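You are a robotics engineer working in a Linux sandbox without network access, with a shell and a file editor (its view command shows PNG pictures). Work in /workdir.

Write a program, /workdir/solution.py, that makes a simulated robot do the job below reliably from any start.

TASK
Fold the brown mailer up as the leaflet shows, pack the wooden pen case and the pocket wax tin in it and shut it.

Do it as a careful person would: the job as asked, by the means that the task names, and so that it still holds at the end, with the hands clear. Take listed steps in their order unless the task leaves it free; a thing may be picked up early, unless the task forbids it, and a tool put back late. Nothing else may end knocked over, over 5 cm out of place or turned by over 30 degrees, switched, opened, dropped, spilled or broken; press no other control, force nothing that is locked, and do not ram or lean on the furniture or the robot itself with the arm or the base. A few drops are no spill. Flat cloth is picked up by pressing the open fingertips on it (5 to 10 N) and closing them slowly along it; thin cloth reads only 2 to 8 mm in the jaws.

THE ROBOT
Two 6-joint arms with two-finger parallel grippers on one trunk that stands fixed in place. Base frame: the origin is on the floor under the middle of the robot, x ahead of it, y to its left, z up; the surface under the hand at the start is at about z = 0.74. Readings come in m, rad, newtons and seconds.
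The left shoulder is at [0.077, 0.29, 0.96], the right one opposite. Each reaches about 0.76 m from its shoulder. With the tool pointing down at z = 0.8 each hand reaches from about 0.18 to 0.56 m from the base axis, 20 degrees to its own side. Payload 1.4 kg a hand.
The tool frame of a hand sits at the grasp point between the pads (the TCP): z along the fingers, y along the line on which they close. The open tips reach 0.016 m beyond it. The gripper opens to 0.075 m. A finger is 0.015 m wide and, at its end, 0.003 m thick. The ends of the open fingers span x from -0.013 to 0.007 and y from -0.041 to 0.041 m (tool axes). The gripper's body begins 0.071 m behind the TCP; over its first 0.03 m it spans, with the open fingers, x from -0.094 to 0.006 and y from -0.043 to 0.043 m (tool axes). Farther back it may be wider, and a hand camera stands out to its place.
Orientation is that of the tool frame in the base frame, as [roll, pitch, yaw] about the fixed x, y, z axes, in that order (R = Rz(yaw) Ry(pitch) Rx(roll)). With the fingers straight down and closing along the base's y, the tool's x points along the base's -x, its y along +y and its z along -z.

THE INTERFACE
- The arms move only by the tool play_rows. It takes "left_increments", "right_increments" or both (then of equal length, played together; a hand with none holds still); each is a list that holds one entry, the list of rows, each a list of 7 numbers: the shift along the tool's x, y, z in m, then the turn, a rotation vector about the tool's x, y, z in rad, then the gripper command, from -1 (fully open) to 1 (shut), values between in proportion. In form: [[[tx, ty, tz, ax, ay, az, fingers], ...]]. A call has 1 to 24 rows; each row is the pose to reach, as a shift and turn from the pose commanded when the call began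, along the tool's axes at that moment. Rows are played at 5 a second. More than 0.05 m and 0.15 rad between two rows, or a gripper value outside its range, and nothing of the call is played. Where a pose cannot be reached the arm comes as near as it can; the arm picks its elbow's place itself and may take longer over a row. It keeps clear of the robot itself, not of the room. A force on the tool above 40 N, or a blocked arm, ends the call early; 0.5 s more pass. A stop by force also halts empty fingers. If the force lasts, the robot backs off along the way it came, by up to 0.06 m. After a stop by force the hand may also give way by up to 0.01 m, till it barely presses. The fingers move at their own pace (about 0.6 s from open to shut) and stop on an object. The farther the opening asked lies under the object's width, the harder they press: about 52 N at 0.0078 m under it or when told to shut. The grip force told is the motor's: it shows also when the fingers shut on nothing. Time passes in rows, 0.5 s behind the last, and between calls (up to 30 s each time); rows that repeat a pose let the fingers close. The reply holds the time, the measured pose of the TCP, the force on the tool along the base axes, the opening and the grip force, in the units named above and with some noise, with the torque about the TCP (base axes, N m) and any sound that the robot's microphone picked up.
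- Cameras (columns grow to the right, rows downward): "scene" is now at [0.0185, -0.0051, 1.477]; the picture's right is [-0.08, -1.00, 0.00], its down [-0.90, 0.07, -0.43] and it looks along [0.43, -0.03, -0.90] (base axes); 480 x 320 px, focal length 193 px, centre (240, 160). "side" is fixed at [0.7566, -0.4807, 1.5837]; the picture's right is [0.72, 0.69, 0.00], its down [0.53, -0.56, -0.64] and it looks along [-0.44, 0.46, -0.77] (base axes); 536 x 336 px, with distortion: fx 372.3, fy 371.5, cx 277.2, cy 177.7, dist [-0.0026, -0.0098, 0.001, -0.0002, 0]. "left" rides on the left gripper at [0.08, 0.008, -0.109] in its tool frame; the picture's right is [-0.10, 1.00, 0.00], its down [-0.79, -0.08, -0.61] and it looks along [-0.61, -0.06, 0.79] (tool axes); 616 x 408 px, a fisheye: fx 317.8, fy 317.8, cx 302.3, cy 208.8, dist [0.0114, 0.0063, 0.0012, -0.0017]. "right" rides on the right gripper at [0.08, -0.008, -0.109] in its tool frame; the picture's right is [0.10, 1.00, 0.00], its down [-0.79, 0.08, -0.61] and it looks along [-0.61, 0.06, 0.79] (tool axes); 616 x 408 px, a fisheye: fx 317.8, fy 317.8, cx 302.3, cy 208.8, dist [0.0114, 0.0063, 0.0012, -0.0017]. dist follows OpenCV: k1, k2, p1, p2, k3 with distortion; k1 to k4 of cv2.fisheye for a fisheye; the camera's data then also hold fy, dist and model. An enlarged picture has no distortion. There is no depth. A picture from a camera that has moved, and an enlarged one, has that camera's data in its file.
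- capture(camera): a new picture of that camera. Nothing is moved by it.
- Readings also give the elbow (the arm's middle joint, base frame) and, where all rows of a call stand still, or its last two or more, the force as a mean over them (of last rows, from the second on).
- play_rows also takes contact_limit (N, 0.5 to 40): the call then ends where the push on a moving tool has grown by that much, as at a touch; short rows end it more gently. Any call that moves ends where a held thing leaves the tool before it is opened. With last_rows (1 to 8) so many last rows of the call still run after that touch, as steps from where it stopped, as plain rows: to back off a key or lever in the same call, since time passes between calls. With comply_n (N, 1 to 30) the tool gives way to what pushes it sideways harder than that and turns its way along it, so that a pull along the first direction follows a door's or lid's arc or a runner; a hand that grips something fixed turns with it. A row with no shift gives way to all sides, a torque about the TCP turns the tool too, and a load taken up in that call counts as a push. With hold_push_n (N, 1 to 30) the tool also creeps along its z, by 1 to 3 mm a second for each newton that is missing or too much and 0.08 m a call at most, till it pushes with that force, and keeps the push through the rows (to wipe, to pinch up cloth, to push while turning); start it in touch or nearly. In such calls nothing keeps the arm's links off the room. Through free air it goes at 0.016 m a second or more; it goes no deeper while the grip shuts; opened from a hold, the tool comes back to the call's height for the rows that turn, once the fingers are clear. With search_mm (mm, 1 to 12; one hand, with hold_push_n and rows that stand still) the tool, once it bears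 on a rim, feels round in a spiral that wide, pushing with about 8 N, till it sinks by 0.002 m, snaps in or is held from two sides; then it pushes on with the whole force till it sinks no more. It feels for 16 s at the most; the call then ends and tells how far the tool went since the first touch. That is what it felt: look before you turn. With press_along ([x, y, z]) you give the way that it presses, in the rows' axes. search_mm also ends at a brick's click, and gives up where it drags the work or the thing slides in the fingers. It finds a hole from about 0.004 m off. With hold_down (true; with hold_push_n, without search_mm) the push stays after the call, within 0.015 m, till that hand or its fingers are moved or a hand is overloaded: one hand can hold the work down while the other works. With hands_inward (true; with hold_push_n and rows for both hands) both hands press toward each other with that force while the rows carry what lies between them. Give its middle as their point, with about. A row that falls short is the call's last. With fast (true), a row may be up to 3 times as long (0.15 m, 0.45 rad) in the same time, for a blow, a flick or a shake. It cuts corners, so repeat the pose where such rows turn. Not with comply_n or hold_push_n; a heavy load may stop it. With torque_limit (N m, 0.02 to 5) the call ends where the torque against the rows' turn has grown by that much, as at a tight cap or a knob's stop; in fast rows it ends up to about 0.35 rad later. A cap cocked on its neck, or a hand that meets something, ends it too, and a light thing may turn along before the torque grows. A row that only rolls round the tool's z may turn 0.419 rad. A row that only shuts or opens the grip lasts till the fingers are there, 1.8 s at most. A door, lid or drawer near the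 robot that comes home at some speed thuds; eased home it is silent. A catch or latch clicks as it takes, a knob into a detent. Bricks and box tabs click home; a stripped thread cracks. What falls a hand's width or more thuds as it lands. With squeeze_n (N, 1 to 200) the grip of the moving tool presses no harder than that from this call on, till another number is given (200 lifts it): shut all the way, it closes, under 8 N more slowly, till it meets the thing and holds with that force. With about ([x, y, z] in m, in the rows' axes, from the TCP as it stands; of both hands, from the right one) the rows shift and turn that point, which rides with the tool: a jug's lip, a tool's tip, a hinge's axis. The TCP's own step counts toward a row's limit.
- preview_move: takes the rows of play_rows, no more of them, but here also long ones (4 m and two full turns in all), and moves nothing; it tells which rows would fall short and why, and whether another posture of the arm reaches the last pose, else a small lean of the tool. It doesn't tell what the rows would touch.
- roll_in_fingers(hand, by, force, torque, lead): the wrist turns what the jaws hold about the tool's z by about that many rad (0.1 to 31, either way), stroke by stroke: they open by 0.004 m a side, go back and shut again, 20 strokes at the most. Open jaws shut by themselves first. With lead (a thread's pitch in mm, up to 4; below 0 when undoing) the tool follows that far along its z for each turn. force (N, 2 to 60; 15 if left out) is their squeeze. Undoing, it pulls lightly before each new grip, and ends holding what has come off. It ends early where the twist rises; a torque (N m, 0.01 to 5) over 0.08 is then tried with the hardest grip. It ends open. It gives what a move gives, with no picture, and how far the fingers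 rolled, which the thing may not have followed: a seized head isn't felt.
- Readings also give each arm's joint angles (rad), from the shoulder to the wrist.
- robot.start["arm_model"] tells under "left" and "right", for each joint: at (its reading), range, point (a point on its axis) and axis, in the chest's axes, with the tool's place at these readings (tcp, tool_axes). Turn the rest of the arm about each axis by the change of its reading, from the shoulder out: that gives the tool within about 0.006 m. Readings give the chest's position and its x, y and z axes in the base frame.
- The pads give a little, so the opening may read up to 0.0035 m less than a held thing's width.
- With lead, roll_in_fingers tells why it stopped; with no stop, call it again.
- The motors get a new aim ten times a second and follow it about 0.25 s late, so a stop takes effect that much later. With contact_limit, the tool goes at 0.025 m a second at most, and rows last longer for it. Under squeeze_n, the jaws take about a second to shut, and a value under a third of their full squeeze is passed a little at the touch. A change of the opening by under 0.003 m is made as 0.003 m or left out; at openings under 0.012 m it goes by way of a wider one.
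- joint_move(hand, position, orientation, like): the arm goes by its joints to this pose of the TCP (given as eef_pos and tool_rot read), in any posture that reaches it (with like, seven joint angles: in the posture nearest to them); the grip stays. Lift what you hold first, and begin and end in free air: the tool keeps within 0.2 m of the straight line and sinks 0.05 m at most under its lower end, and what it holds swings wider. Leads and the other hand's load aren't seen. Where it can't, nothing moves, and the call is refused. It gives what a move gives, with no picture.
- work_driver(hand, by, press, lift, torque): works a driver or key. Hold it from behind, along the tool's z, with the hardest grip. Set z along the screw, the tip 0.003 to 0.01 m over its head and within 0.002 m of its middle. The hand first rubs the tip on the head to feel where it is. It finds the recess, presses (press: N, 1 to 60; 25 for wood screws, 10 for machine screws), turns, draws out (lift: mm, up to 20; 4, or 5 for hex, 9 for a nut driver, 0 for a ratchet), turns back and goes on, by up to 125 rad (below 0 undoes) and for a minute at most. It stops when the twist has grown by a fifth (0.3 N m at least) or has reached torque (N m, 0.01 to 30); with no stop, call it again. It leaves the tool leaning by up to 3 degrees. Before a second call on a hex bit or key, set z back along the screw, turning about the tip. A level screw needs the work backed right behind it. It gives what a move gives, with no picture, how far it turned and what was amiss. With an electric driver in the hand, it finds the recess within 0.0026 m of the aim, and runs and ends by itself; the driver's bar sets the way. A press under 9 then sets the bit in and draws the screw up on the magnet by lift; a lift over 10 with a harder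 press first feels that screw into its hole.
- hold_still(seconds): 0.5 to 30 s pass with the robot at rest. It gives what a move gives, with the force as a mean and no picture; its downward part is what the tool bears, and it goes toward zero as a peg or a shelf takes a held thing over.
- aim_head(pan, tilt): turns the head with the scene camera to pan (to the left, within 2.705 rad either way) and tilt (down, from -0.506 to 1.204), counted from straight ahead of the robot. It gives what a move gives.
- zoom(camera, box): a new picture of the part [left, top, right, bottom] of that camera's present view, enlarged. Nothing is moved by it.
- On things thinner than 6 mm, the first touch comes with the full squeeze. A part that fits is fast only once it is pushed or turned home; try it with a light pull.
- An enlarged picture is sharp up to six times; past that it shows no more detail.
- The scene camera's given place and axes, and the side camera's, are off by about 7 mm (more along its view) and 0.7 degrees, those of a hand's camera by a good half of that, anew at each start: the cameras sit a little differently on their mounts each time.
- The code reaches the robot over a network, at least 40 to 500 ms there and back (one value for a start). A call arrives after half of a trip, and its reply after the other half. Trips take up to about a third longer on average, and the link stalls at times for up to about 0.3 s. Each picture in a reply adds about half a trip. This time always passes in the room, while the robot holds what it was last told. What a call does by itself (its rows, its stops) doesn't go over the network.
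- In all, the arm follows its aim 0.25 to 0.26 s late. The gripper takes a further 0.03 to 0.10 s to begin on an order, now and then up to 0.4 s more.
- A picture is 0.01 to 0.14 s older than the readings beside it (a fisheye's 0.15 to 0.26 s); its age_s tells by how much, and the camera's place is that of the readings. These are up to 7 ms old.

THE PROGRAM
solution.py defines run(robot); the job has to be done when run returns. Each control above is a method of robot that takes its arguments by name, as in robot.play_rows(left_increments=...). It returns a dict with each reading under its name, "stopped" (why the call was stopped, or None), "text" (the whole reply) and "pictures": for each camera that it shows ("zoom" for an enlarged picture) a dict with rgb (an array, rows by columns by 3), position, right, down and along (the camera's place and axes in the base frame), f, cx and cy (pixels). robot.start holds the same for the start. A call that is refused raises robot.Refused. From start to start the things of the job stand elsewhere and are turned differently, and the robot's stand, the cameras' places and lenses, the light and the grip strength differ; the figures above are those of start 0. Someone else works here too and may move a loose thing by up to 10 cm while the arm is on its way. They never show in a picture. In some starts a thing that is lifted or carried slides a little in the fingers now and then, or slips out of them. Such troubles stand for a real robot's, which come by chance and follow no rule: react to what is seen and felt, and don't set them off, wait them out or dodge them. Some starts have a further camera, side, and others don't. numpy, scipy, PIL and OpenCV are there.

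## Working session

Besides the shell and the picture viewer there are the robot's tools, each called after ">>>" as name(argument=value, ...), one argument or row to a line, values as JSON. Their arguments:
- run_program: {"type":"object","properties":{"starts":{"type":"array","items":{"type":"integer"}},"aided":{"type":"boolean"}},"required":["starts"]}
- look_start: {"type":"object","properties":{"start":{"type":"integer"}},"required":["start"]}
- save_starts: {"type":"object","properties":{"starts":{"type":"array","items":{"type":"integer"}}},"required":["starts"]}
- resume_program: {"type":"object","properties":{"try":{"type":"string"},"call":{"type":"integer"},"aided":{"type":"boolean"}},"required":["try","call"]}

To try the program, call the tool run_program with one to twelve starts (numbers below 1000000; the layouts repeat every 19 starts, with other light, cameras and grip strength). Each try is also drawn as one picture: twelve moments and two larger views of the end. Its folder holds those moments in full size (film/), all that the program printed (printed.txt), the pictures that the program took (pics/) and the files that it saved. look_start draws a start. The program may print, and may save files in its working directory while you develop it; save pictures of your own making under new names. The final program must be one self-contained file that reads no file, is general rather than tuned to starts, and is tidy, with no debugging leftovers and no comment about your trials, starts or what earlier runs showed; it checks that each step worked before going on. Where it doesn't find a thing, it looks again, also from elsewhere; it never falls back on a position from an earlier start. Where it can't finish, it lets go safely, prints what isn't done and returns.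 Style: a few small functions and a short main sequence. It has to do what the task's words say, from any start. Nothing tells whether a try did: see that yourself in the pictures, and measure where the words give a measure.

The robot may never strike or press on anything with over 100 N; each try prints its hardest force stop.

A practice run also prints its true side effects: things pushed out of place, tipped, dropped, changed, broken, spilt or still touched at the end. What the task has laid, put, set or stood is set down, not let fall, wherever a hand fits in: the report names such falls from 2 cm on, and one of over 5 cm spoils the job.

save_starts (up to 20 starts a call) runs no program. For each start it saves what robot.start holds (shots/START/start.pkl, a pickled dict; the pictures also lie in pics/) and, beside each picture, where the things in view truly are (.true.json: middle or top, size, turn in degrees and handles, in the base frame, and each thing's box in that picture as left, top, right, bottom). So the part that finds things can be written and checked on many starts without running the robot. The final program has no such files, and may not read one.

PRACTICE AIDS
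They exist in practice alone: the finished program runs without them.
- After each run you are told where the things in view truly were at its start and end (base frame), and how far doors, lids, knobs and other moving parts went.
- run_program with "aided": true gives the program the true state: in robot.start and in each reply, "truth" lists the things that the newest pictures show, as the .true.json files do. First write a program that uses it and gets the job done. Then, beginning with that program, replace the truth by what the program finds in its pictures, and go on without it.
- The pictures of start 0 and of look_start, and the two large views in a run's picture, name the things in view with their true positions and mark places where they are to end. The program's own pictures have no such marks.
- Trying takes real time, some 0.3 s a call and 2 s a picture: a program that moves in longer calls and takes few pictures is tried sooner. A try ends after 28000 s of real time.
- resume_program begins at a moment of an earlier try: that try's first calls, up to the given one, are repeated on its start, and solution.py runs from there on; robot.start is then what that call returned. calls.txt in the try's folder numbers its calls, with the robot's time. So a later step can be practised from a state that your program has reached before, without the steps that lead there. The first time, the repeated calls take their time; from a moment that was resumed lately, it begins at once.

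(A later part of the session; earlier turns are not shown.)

```bash
cd /workdir && ls && wc -l src/*.py
```

```text
__pycache__
chk.py
dev.py
extra.txt
fake.py
last.sh
mk.sh
mont.py
my
old
pics
pics.sh
res.sh
runs
seg.sh
shots
solution.py
src
start0
sub.py
sum.sh
t1.py
t2.py
t3.py
t4.py
t5.py
t6.py
t7.py
   56 src/aid.py
   47 src/box.py
   49 src/calib.py
   28 src/cam.py
  109 src/dbg.py
   21 src/e10.py
   36 src/e11.py
   18 src/e12.py
   31 src/e5.py
   21 src/e6.py
   13 src/e7.py
   28 src/e8.py
   23 src/e9.py
   95 src/flat.py
  376 src/fold.py
   76 src/geo.py
   36 src/go.py
   57 src/kin.py
  122 src/lid.py
   96 src/main.py
  104 src/pack.py
    3 src/res.py
  150 src/rig.py
 1595 total
```

```bash
cd /workdir && cat src/geo.py src/kin.py
```

```text
"""Folds the mailer in the leaflet's order, packs the pen case and the tin, and shuts the lid.

Lengths are in mm and angles in degrees (joint angles in rad). The mailer's frame lies on the table under the middle
of its floor: X runs along the box to the right, Y from the front wall toward the lid, Z up.
"""
import re

import cv2
import numpy as np
from scipy.optimize import least_squares
from scipy.spatial.transform import Rotation


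# ---------------------------------------------------------------- geometry

UP = np.array([0, 0, 1.0])


def unit(v):
    return np.asarray(v, float) / np.linalg.norm(v)


def rot(axis, deg):
    axis = np.eye(3)['xyz'.index(axis)] if isinstance(axis, str) else unit(axis)
    return cv2.Rodrigues(np.radians(deg) * axis)[0]


def rotvec(R):
    return Rotation.from_matrix(R).as_rotvec()


def pose(p=(0, 0, 0), R=np.eye(3)):
    T = np.eye(4)
    T[:3, :3], T[:3, 3] = R, p
    return T


def inv(T):
    return pose(-T[:3, :3].T @ T[:3, 3], T[:3, :3].T)


def apply(T, P):
    return np.asarray(P, float) @ T[:3, :3].T + T[:3, 3]


def about(point, axis, deg):
    R = rot(axis, deg)
    return pose(point - R @ point, R)


def nudge(x):
    return pose(x[:3], cv2.Rodrigues(np.radians(x[3:6]))[0])


def slide(x):
    return pose([x[0], x[1], 0], rot('z', x[2]))


def heading(T):
    return np.degrees(np.arctan2(T[1, 0], T[0, 0]))


def gap(A, B):
    return np.linalg.norm(B[:3, 3] - A[:3, 3]), np.degrees(np.linalg.norm(rotvec(A[:3, :3].T @ B[:3, :3])))


def between(A, B, u):
    turn = cv2.Rodrigues(u * rotvec(A[:3, :3].T @ B[:3, :3]))[0]
    return pose(A[:3, 3] + u * (B[:3, 3] - A[:3, 3]), A[:3, :3] @ turn)


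def steps(A, B, mm, deg):
    """Poses from A (left out) to B that lie no farther apart than this."""
    d, a = gap(A, B)
    n = int(max(d / mm, a / deg)) + 1
    return [between(A, B, (k + 1) / n) for k in range(n)]
# ---------------------------------------------------------------- the arms
# Hand poses are those of the fingertips: the tool frame, moved forward to the fingers' end.

SIDE = {'left': 1, 'right': -1}
TIP = pose([0, 0, 16])
Q_LOW = np.array([-2.583, -1.535, 0.035, -1.535, 0.035, -2.059])
Q_HIGH = np.array([3.019, 2.059, 3.054, 1.535, 3.106, 2.059])
FRICTION = np.array([7, 23, 16, 22, 22, 26]) / 1000
SAG = np.array([0, 3, 4, 0, 0, 0]) / 1000
LEANS = [(np.cos(a), np.sin(a), 0) for a in np.arange(8) * np.pi / 4] + [(0, 0, 1), (0, 0, -1)]
STIFFNESS = np.array([80, 80, 80, 40, 10, 10]) * 1000


def joints(side, T):
    """Joint angles (elbow up) for the hand pose T; a pose beyond reach gives a stretched elbow."""
    R = T[:3, :3]
    w = T[:3, 3] - R @ [44, 0, 182.3] - [60, 300 * side, 960]
    swing = np.arctan2(w[1], w[0])
    back = rot('z', -np.degrees(swing))
    z = back @ R[:, 2]
    pitch, yaw = (np.arctan2(-z[2], z[0]) + np.pi / 2) % (2 * np.pi) - np.pi / 2, np.arcsin(np.clip(z[1], -1, 1))
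    r, h = np.hypot(w[0], w[1]) - 20 - 74 * np.cos(pitch), w[2] + 74 * np.sin(pitch)
    a, b = 264, np.hypot(245, 60)
    d = np.clip(np.hypot(r, h), a - b + 0.01, a + b - 0.01)
    upper = np.arctan2(h, r) + np.arccos((a * a + d * d - b * b) / (2 * a * d))
    fore = upper - np.pi + np.arccos((a * a + b * b - d * d) / (2 * a * b)) - np.arctan2(60, 245)
    y = (back.T @ rot('y', np.degrees(pitch)) @ rot('z', np.degrees(yaw))).T @ R[:, 1]
    return np.array([-side * swing, np.pi / 2 - upper, upper - fore, pitch + fore, np.pi / 2 + side * yaw,
                     -side * np.arctan2(y[2], y[1])])


def margin(side, T):
    """How far (rad) the pose stays from the joint limits and from the stretched elbow."""
    q = joints(side, T)
    short = gap(forward(side, q)[0], T)[0] if q[2] < 0.3 else 0
    return min((q - Q_LOW).min(), (Q_HIGH - q).min(), q[2] - 0.55 - short / 100)


def reachable(side, T):
    """The pose T, leaned about the fingertips just so far that the arm reaches it with some room."""
    for _ in range(30):
        if margin(side, T) > 0.1:
            break
        T = max((T @ nudge([0, 0, 0, *turn]) for turn in LEANS), key=lambda T: margin(side, T))
    return T


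def forward(side, q):
    """Hand pose and its 6 x 6 Jacobian at these joint angles."""
    points = np.array([[60, 0, 0], [80, 0, 0], [80, 0, 264], [325, 0, 324], [399, 0, 324], [434, 0, 324]])
    axes = np.array([[0, 0, -side], [0, 1, 0], [0, 1, 0], [0, 1, 0], [0, 0, side], [-side, 0, 0]])
    T, lines = pose([0, 300 * side, 960]), []
    for p, a, turn in zip(points, axes, np.degrees(q) - [0, 0, 90, 0, 90, 0]):
        lines.append((apply(T, p), T[:3, :3] @ a))
        T = T @ about(p, a, turn)
    T = T @ pose([581.3, 0, 280], rot('y', 90))
    return T, np.array([[*np.cross(a, T[:3, 3] - p), *a] for p, a in lines]).T
```

```bash
cd /workdir && cat src/cam.py src/box.py src/flat.py src/rig.py src/calib.py
```

```text
# ---------------------------------------------------------------- pictures

class View:
    """One picture with its camera: T is the camera's pose (x right, y down, z along)."""

    def __init__(self, pic):
        self.rgb = np.asarray(pic['rgb'], np.float32)
        axes = Rotation.from_matrix(np.array([pic['right'], pic['down'], pic['along']]).T).as_matrix()
        self.T = pose(np.array(pic['position']) * 1000, axes)
        self.f = np.array([pic['f'], pic.get('fy', pic['f'])])
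        self.c = np.array([pic['cx'], pic['cy']]) - 0.5
        self.k = np.array(pic['dist']) if pic.get('model') == 'fisheye' else None

    def pixels(self, P, T=None):
        q = apply(inv(self.T if T is None else T), P)
        if self.k is None:
            return self.c + self.f * q[..., :2] / np.maximum(q[..., 2:], 1)
        r = np.linalg.norm(q[..., :2], axis=-1, keepdims=True) + 1e-9
        a = np.arctan2(r, q[..., 2:])
        return self.c + self.f * q[..., :2] / r * a * np.polyval([*self.k[::-1], 1], a * a)

    def inside(self, uv, rim=2):
        h, w = self.rgb.shape[:2]
        return (uv[..., 0] > rim) & (uv[..., 0] < w - 1 - rim) & (uv[..., 1] > rim) & (uv[..., 1] < h - 1 - rim)

    def sample(self, uv):
        uv = uv.astype(np.float32)
        return cv2.remap(self.rgb, uv[..., 0], uv[..., 1], cv2.INTER_LINEAR, borderMode=cv2.BORDER_REPLICATE)
# ---------------------------------------------------------------- the mailer

TABLE = 740
# Right half of the flat blank's outline.
HALF = np.array([(0, -108.5), (5, -110), (9, -114), (10.5, -119), (98.5, -119), (98.5, -117.3), (126.5, -115.4),
                 (151.6, -101), (151.5, -64), (148.5, -60.5), (151, -59), (163, -59), (163, -55), (228.6, -52),
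                 (228.6, 52), (163, 55), (163, 59), (151, 59), (148.5, 60.5), (151.5, 64), (151.5, 101), (126.5, 115.3),
                 (98.5, 117.3), (98.5, 120), (91, 120), (91, 122), (97, 123), (108, 128), (119.8, 138.2),
                 (130.7, 153.2), (142, 169.3), (142, 207), (91, 224.6), (91, 232), (85.3, 232), (85.3, 267),
                 (83.8, 274.5), (79.5, 281), (73, 285.5), (65.3, 287), (0, 287)])
OUTLINE = np.r_[HALF, HALF[-2:0:-1] * [-1, 1]]


def both_halves(half):
    return half + [(-x, y) for x, y in half[::-1]]


def make_panels():
    """Each panel's parent, a point on its crease, the crease's axis and its convex outline in the flat blank."""
    ear = [(97.3, 60.5), (148.5, 60.5), (151.5, 64), (151.5, 101), (126.5, 115.3), (97.3, 117.3)]
    panels = {'floor': (None, 0, 0, both_halves([(100.7, -57.5), (100.7, 57.5)])),
              'front': ('floor', (0, -57.5), (-1, 0), both_halves([(98.5, -119), (98.5, -57.5)])),
              'back': ('floor', (0, 57.5), (1, 0), both_halves([(98.5, 57.5), (98.5, 119)])),
              'lid': ('back', (0, 118.6), (1, 0), both_halves([(91, 118.6), (91, 231)])),
              'tuck': ('lid', (0, 230), (1, 0), both_halves([(85.3, 230), (85.3, 267), (83.8, 274.5), (79.5, 281),
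                                                             (73, 285.5), (65.3, 287)]))}
    for end, u in (('left', -1), ('right', 1)):
        for name, parent, shape in (
                ('front ear', 'front', [(x, -y) for x, y in ear]), ('back ear', 'back', ear),
                ('outer', 'floor', [(100.7, -59), (162.5, -59), (162.5, 59), (100.7, 59)]),
                ('top', end + ' outer', [(161.8, -55), (168.8, -55), (168.8, 55), (161.8, 55)]),
                ('inner', end + ' top', [(168.8, -55), (228.6, -52), (228.6, 52), (168.8, 55)]),
                ('wing', 'lid', [(89.5, 122), (97, 123), (108, 128), (119.8, 138.2), (142, 169.3), (142, 207),
                                 (89.5, 225)])):
            panels[f'{end} {name}'] = parent, (u * shape[0][0], 0), (0, -u), [(u * x, y) for x, y in shape]
    return panels


PANELS = make_panels()


def folded(name, angles):
    """Where the creases' angles put this panel: from the flat blank's coordinates to the mailer's frame."""
    parent, point, axis, _ = PANELS[name]
    if parent is None:
        return np.eye(4)
    return folded(parent, angles) @ about(np.array([*point, 1.5]), [*axis, 0], angles.get(name, 0))
# ---------------------------------------------------------------- finding the flat blank

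def along_outline(poly, step=4):
    """Points along a closed polygon and its outward normals there."""
    P, N = [], []
    for a, b in zip(poly, np.roll(poly, -1, 0)):
        length = np.linalg.norm(b - a)
        for u in np.arange(3, length - 2, step) if length > 7 else []:
            P.append([*(a + u * (b - a) / length), 2.8])
            N.append([(b - a)[1] / length, (a - b)[0] / length, 0])
    return np.array(P), np.array(N)


RIM, RIM_OUT = along_outline(OUTLINE)


def rim_edges(view, T, reach):
    """Where brown card meets grey table near each point of the outline, seen from the camera pose T."""
    uv = view.pixels(RIM, T)
    t = view.pixels(RIM + np.cross(RIM_OUT, [0, 0, 1]), T) - uv
    t /= np.linalg.norm(t, axis=1, keepdims=True) + 1e-9
    n = t[:, ::-1] * [1, -1]
    n *= np.sign(((view.pixels(RIM + RIM_OUT, T) - uv) * n).sum(1))[:, None]
    s = np.arange(-reach - 4, reach + 8.1, 0.5)
    c = sum(view.sample(uv[:, None] + s[None, :, None] * n[:, None] + k * t[:, None]) for k in (-1, 0, 1)) / 3
    warm = c[..., 0] - c[..., 2]
    drop = (warm[:, 6:-18] - warm[:, 10:-14]) * (c[:, 24:, 2] > 1.15 * c[:, :-24, 2])
    k, i = np.clip(drop.argmax(1), 1, drop.shape[1] - 2), np.arange(len(uv))
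    a, b, c = drop[i, k - 1], drop[i, k], drop[i, k + 1]
    shift = s[8:-16][k] + 0.5 * np.clip((a - c) / (2 * (a - 2 * b + c) - 1e-6), -1, 1)
    return uv + shift[:, None] * n, n, view.inside(uv, 4) & (b > 8)


def fit_rim(view, T, reaches, free=nudge, size=6):
    """Camera pose in the flat blank's frame, its information matrix and the number of edge points that agree."""
    for reach in reaches:
        e, n, ok = rim_edges(view, T, reach)
        if ok.sum() < 20:
            return T, np.eye(size), 0
        step = (lambda x: T @ free(x)) if size == 6 else (lambda x: free(x) @ T)
        r = least_squares(lambda x: ((view.pixels(RIM[ok], step(x)) - e[ok]) * n[ok]).sum(1), np.zeros(size),
                          loss='cauchy', f_scale=max(reach / 6, 0.5), x_scale='jac', max_nfev=25)
        T = step(r.x)
    return T, r.jac.T @ r.jac, int((abs(r.fun) < 1).sum())


def top_view(view, z, cell, x=(50, 850), y=(-650, 650)):
    """The picture laid on a level plane (rows along x, columns along y), the grid, and which cells it shows."""
    X, Y = np.meshgrid(np.arange(*x, cell), np.arange(*y, cell), indexing='ij')
    P = np.stack([X, Y, np.full(X.shape, z)], -1)
    uv, eye = view.pixels(P), view.T[:3, 3]
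    clear = eye[0] + (X - eye[0]) * (eye[2] - 890) / (eye[2] - z) > 165
    return view.sample(uv), P, view.inside(uv) & (clear | (eye[2] < 1300))


def table_tint(rgb, P, seen):
    """Log colour ratios (red to blue, green to blue) of the grey table."""
    c = np.log(rgb[seen & (abs(P[..., 0] - 420) < 200) & (abs(P[..., 1]) < 420)] + 4)
    c = c[c[:, 2] > np.percentile(c[:, 2], 45)]
    return np.median(c[:, :2] - c[:, 2:], 0)


def find_blank(view):
    """Pose of the flat blank in a head picture and how well its shape matches (0 to 1)."""
    cell = 5
    rgb, P, seen = top_view(view, TABLE + 3, cell)
    c = np.log(rgb + 4)
    brown = np.clip((c[..., 0] - c[..., 2] - table_tint(rgb, P, seen)[0] - 0.27) / 0.12, -1, 1) * seen
    brown = cv2.copyMakeBorder(brown.astype(np.float32), 64, 64, 64, 64, cv2.BORDER_CONSTANT)
    best = (-1,)
    for deg in range(0, 360, 3):
        shape = np.zeros((129, 129), np.uint8)
        cv2.fillPoly(shape, [np.round((OUTLINE @ rot('z', deg)[:2, :2].T / cell + 64)[:, ::-1] * 8).astype(np.int32)], 1, shift=3)
        ring = cv2.dilate(shape, np.ones((11, 11), np.uint8)) - shape
        score = cv2.matchTemplate(brown, (shape / shape.sum() - ring / ring.sum()).astype(np.float32) / 2, cv2.TM_CCORR)
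        i = np.unravel_index(score.argmax(), score.shape)
        best = max(best, (score[i], deg, i))
    M = pose([*P[best[2]][:2], TABLE], rot('z', best[1]))
    T = fit_rim(view, inv(M) @ view.T, (8, 4, 3), slide, 3)[0]
    return view.T @ inv(T), float(best[0])


def tip_pixel(grey, guess):
    """The end of the dark finger that stands up into the picture near this pixel."""
    u0, v0 = np.round(guess).astype(int) - 24
    crop = cv2.resize(cv2.GaussianBlur(grey[v0:v0 + 60, u0:u0 + 48], (0, 0), 0.6), None, fx=4, fy=4, interpolation=cv2.INTER_CUBIC)
    labels = cv2.connectedComponents((crop < (np.percentile(crop[-40:], 10) + np.median(crop[:100])) / 2).astype(np.uint8))[1]
    ys, xs = np.nonzero(labels == np.bincount(labels[-20:].ravel(), minlength=2)[1:].argmax() + 1)
    if len(ys) < 50:
        return guess
    top = np.sort(ys)[12]
    return np.array([u0 + (xs[ys < top + 20].mean() + 0.5) / 4 - 0.5, v0 + (top + 0.5) / 4 - 0.5])


TIPS = np.array([[5.5, -39.2, -0.5], [5.5, 39.2, -0.5]])
# ---------------------------------------------------------------- moving the arms

class Trouble(Exception):
    """A step did not go as it should."""


class Arm:
    """One arm: where it is meant to be (aim), and the command that gets a soft arm with friction there."""

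    def __init__(self, name, reply):
        self.name, self.side, self.u = name, SIDE[name], -SIDE[name]
        self.zero, self.mount, self.width = np.zeros(6), np.eye(4), 75
        self.note(reply)
        self.restart()

    def restart(self):
        self.lead, self.trim = np.zeros((2, 6))
        self.force, self.point = np.zeros((2, 3))
        self.sent, self.aim, self.q = self.read @ inv(TIP), self.now(), self.joints_now()

    def note(self, reply):
        R = Rotation.from_euler('xyz', reply[self.name + '_tool_rot']).as_matrix()
        self.read = pose(np.array(reply[self.name + '_eef_pos']) * 1000, R) @ TIP
        self.opening = reply[self.name + '_width'] * 1000

    def joints_now(self):
        return joints(self.side, self.read) + self.zero

    def now(self):
        return forward(self.side, self.joints_now())[0]

    def command(self, T, force=None, width=None):
        """The row (pose, width) that takes the hand to T, pushing with its force and leaning into each joint's
        friction."""
        self.force = self.force if force is None else force
        self.width = self.width if width is None else width
        T = reachable(self.side, T)
        q = joints(self.side, T)
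        q += forward(self.side, q)[1].T @ np.r_[self.force, np.cross(T[:3, :3] @ self.point, self.force)] / STIFFNESS
        lead = np.clip(self.lead + (q - self.q) / 0.002, -1, 1)
        self.trim *= np.clip(1 - abs(lead - self.lead) / 2, 0, 1) * np.exp(-abs(q - self.q) / 0.5)
        self.aim, self.q, self.lead = T, q, lead
        q = np.clip(q - self.zero + lead * FRICTION - SAG + self.trim, Q_LOW + 0.01, Q_HIGH - 0.01)
        return forward(self.side, q)[0] @ inv(TIP), self.width

    def line(self, *goals, pace=35):
        """Poses from the present aim through the goals, a row apart, slowing down at the end."""
        *path, A, B = [self.aim] + [T for A, B in zip([self.aim, *goals], goals) for T in steps(A, B, pace, min(pace / 2.2, 7.5))]
        return [*path, A][1:] + [between(A, B, u) for u in ((0.55, 0.85, 1) if gap(A, B)[0] > 14 else (1,))]

    def rows_for(self, A, B):
        """How many rows a step between two commands takes: no joint races, and the hand sinks slowly near the table."""
        swing = abs(joints(self.side, A @ TIP) - joints(self.side, B @ TIP)).max() / 0.15
        fall = (A - B)[2, 3] / max((B[2, 3] - TABLE - 16) / 3.5, 9)
        return max(len(steps(A, B, 49, 8.5)), int(max(swing, fall)) + 1)

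    def miss(self):
        """How far the worse fingertip is from its aim."""
        tips = [[0, 20, 0], [0, -20, 0], [0, 0, -30]]
        return np.linalg.norm(apply(self.now(), tips) - apply(self.aim, tips), axis=1).max()

    def correct(self):
        error = joints(self.side, self.aim) - self.joints_now()
        off = abs(error) > [0.002, 0.002, 0.002, 0.003, 0.004, 0.008]
        short = off & (error * self.lead > 0)
        self.trim = np.where(short, self.trim + error, np.where(off, 0, self.trim)).clip(-0.09, 0.09)
        self.lead = np.where(off, np.sign(error), self.lead)


class Rig:
    """The robot, with what is known of the mailer: its pose (box) and the angles of its creases."""

    def __init__(self, robot):
        self.robot = robot
        self.left, self.right = self.arms = [Arm(name, robot.start) for name in SIDE]
        self.box, self.angles, self.items = np.eye(4), dict.fromkeys(PANELS, 0.0), {}
        self.head, self.clicks, self.loose, self.wanted, self.goal = np.eye(4), 0, set(), None, None

    def call(self, control, **arguments):
        reply = getattr(self.robot, control)(**arguments)
        for arm in self.arms:
            if arm.name + '_eef_pos' in reply:
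                arm.note(reply)
        self.clicks += str(reply.get('heard')).count('click')
        return reply

    def other(self, arm):
        return self.left if arm is self.right else self.right

    def play(self, paths, **options):
        """Plays one path for each arm, together. A path's entries are poses, or (pose, force, width)."""
        n = max(map(len, paths.values()))
        rows = [[arm.command(*e) if isinstance(e, tuple) else arm.command(e) for e in (path + path[-1:] * n)[:n]]
                for arm, path in paths.items()]
        self.send(list(paths), list(zip(*rows)), options)

    def send(self, arms, goals, options):
        """Sends goals, each a (pose, width) for every arm, in rows and calls of a size that the robot takes."""
        rows = [[(arm.sent, arm.width) for arm in arms]]
        for goal in goals:
            pairs = [(A, B, width) for (A, _), (B, width) in zip(rows[-1], goal)]
            n = max(arm.rows_for(A, B) for arm, (A, B, _) in zip(arms, pairs))
            rows += [[(between(A, B, (k + 1) / n), width) for A, B, width in pairs] for k in range(n)]
        for i in range(1, len(rows), 24):
            increments = {}
            for arm, part in zip(arms, zip(*rows[i:i + 24])):
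                moves = [(inv(arm.sent) @ T, 1 - width / 37.5) for T, width in part]
                increments[arm.name + '_increments'] = [
                    [np.r_[T[:3, 3] / 1000, rotvec(T[:3, :3]), grip].tolist() for T, grip in moves]]
                arm.sent = part[-1][0]
            reply = self.call('play_rows', **increments, **options)
            if 'left the tool' in str(reply['stopped']):
                idle = [(arm, arm.sent) for arm in self.arms if arm not in arms]
                for arm in self.arms:
                    arm.sent = arm.read @ inv(TIP)
                for arm, T in idle:
                    self.send([arm], [[(T, arm.width)]], {})
                return self.send(arms, rows[i + int(re.search(r'row (\d+)', reply['stopped'])[1]) - 1:], options)
            if reply['stopped'] or 'out of reach' in reply['text']:
                for arm in self.arms if reply['stopped'] else arms:
                    arm.restart()
                raise Trouble(reply['stopped'] or 'a pose was out of reach')

    def jump(self, arm, T):
        """Goes to T by the joints, after which the robot's command is known exactly."""
        goal = arm.command(T, np.zeros(3))[0]
        self.call('joint_move', hand=arm.name, position=(goal[:3, 3] / 1000).tolist(),
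                  orientation=Rotation.from_matrix(goal[:3, :3]).as_euler('xyz').tolist())
        arm.sent = goal

    def go(self, arm, *goals, pace=35, width=None, **options):
        arm.width = arm.width if width is None else width
        self.play({arm: arm.line(*goals, pace=pace)}, **options)

    def settle(self, arm, within=1.5, tries=3):
        for _ in range(tries):
            if arm.miss() > within:
                arm.correct()
                self.play({arm: [arm.aim] * 2})

    def grip(self, arm, width, force=200):
        self.go(arm, arm.aim, width=width, squeeze_n=force)

    def press(self, arm, newtons, point=(0, 0, 0)):
        arm.force, arm.point = np.array([0, 0, -newtons], float), np.array(point, float)
        self.play({arm: [arm.aim] * 2})

    def at(self, p, R, tip=(0, 0, 0)):
        """The hand pose with this point of the hand at p; p and R are in the mailer's frame."""
        return self.box @ pose(p, R) @ pose(-np.array(tip))
# ---------------------------------------------------------------- learning where the hands truly are

DOWN = np.diag([-1.0, 1.0, -1.0])


def survey_poses(side, centre):
    x, y = np.clip(centre[0], 330, 400), side * np.clip(side * centre[1], -40, 120)
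    table = [(0, 50, 900, 0, 0, 0), (0, 140, 840, -90, 0, 0), (0, 40, 830, -90, -40, 0), (30, 20, 830, -30, -15, -25),
             (-20, 80, 830, 0, -45, 0), (-10, 100, 840, 45, 0, 0), (-20, 120, 840, -45, 20, 0), (-30, 20, 830, -60, 0, 15)]
    return [pose([x + dx, y + side * dy, z], rot('y', pitch) @ rot('x', side * roll) @ rot('z', side * yaw) @ DOWN) @ TIP
            for dx, dy, z, yaw, roll, pitch in table]


def survey(rig, arm):
    """Pictures of the flat blank from several postures: what the joints read and where the camera truly was."""
    shots, tips, drift = [], [], np.eye(4)
    for T in survey_poses(arm.side, rig.box[:3, 3]):
        if margin(arm.side, T) < 0.08:
            continue
        rig.go(arm, T, T, pace=42)
        view = View(rig.call('capture', camera=arm.name)['pictures'][arm.name])
        camera, information, count = fit_rim(view, inv(rig.box) @ drift @ view.T, (40, 25, 12, 6, 3, 3))
        tips.append([tip_pixel(view.rgb.mean(2), p) for p in view.pixels(apply(arm.read, TIPS))])
        if count > 70:
            drift = rig.box @ camera @ inv(view.T)
            shots.append((joints(arm.side, arm.read), camera, np.linalg.inv(information)))
    return shots, np.median(tips, 0), view, inv(arm.read) @ view.T


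def calibrate(rig, surveys):
    """Finds the joints' zero errors, the cameras' mounts and the blank's pose that explain both surveys."""
    def residuals(x):
        box, out = rig.box @ slide(x[:3]), []
        for arm, (shots, tips, view, mount), p in zip(rig.arms, surveys, x[3:].reshape(2, 12)):
            mount = mount @ nudge(p[6:])
            for q, camera, spread in shots:
                E = inv(box @ camera) @ forward(arm.side, q + np.radians(p[:6]))[0] @ mount
                root = np.linalg.cholesky(spread + np.diag([1] * 3 + [0.3] * 3) ** 2)
                out += list(np.linalg.solve(root, np.r_[E[:3, 3], np.degrees(rotvec(E[:3, :3]))]))
            out += list((view.pixels(TIPS, mount) - tips).ravel() / 0.5)
            out += list(p / np.repeat([1.5, 4, 0.8], [6, 3, 3]))
        return np.array(out)

    x = least_squares(residuals, np.zeros(27), loss='soft_l1', f_scale=2).x
    rig.box = rig.box @ slide(x[:3])
    for arm, p in zip(rig.arms, x[3:].reshape(2, 12)):
        arm.zero, arm.mount = np.radians(p[:6]), nudge(p[6:])
        arm.q = arm.q + arm.zero
        arm.aim = forward(arm.side, arm.q)[0]
```

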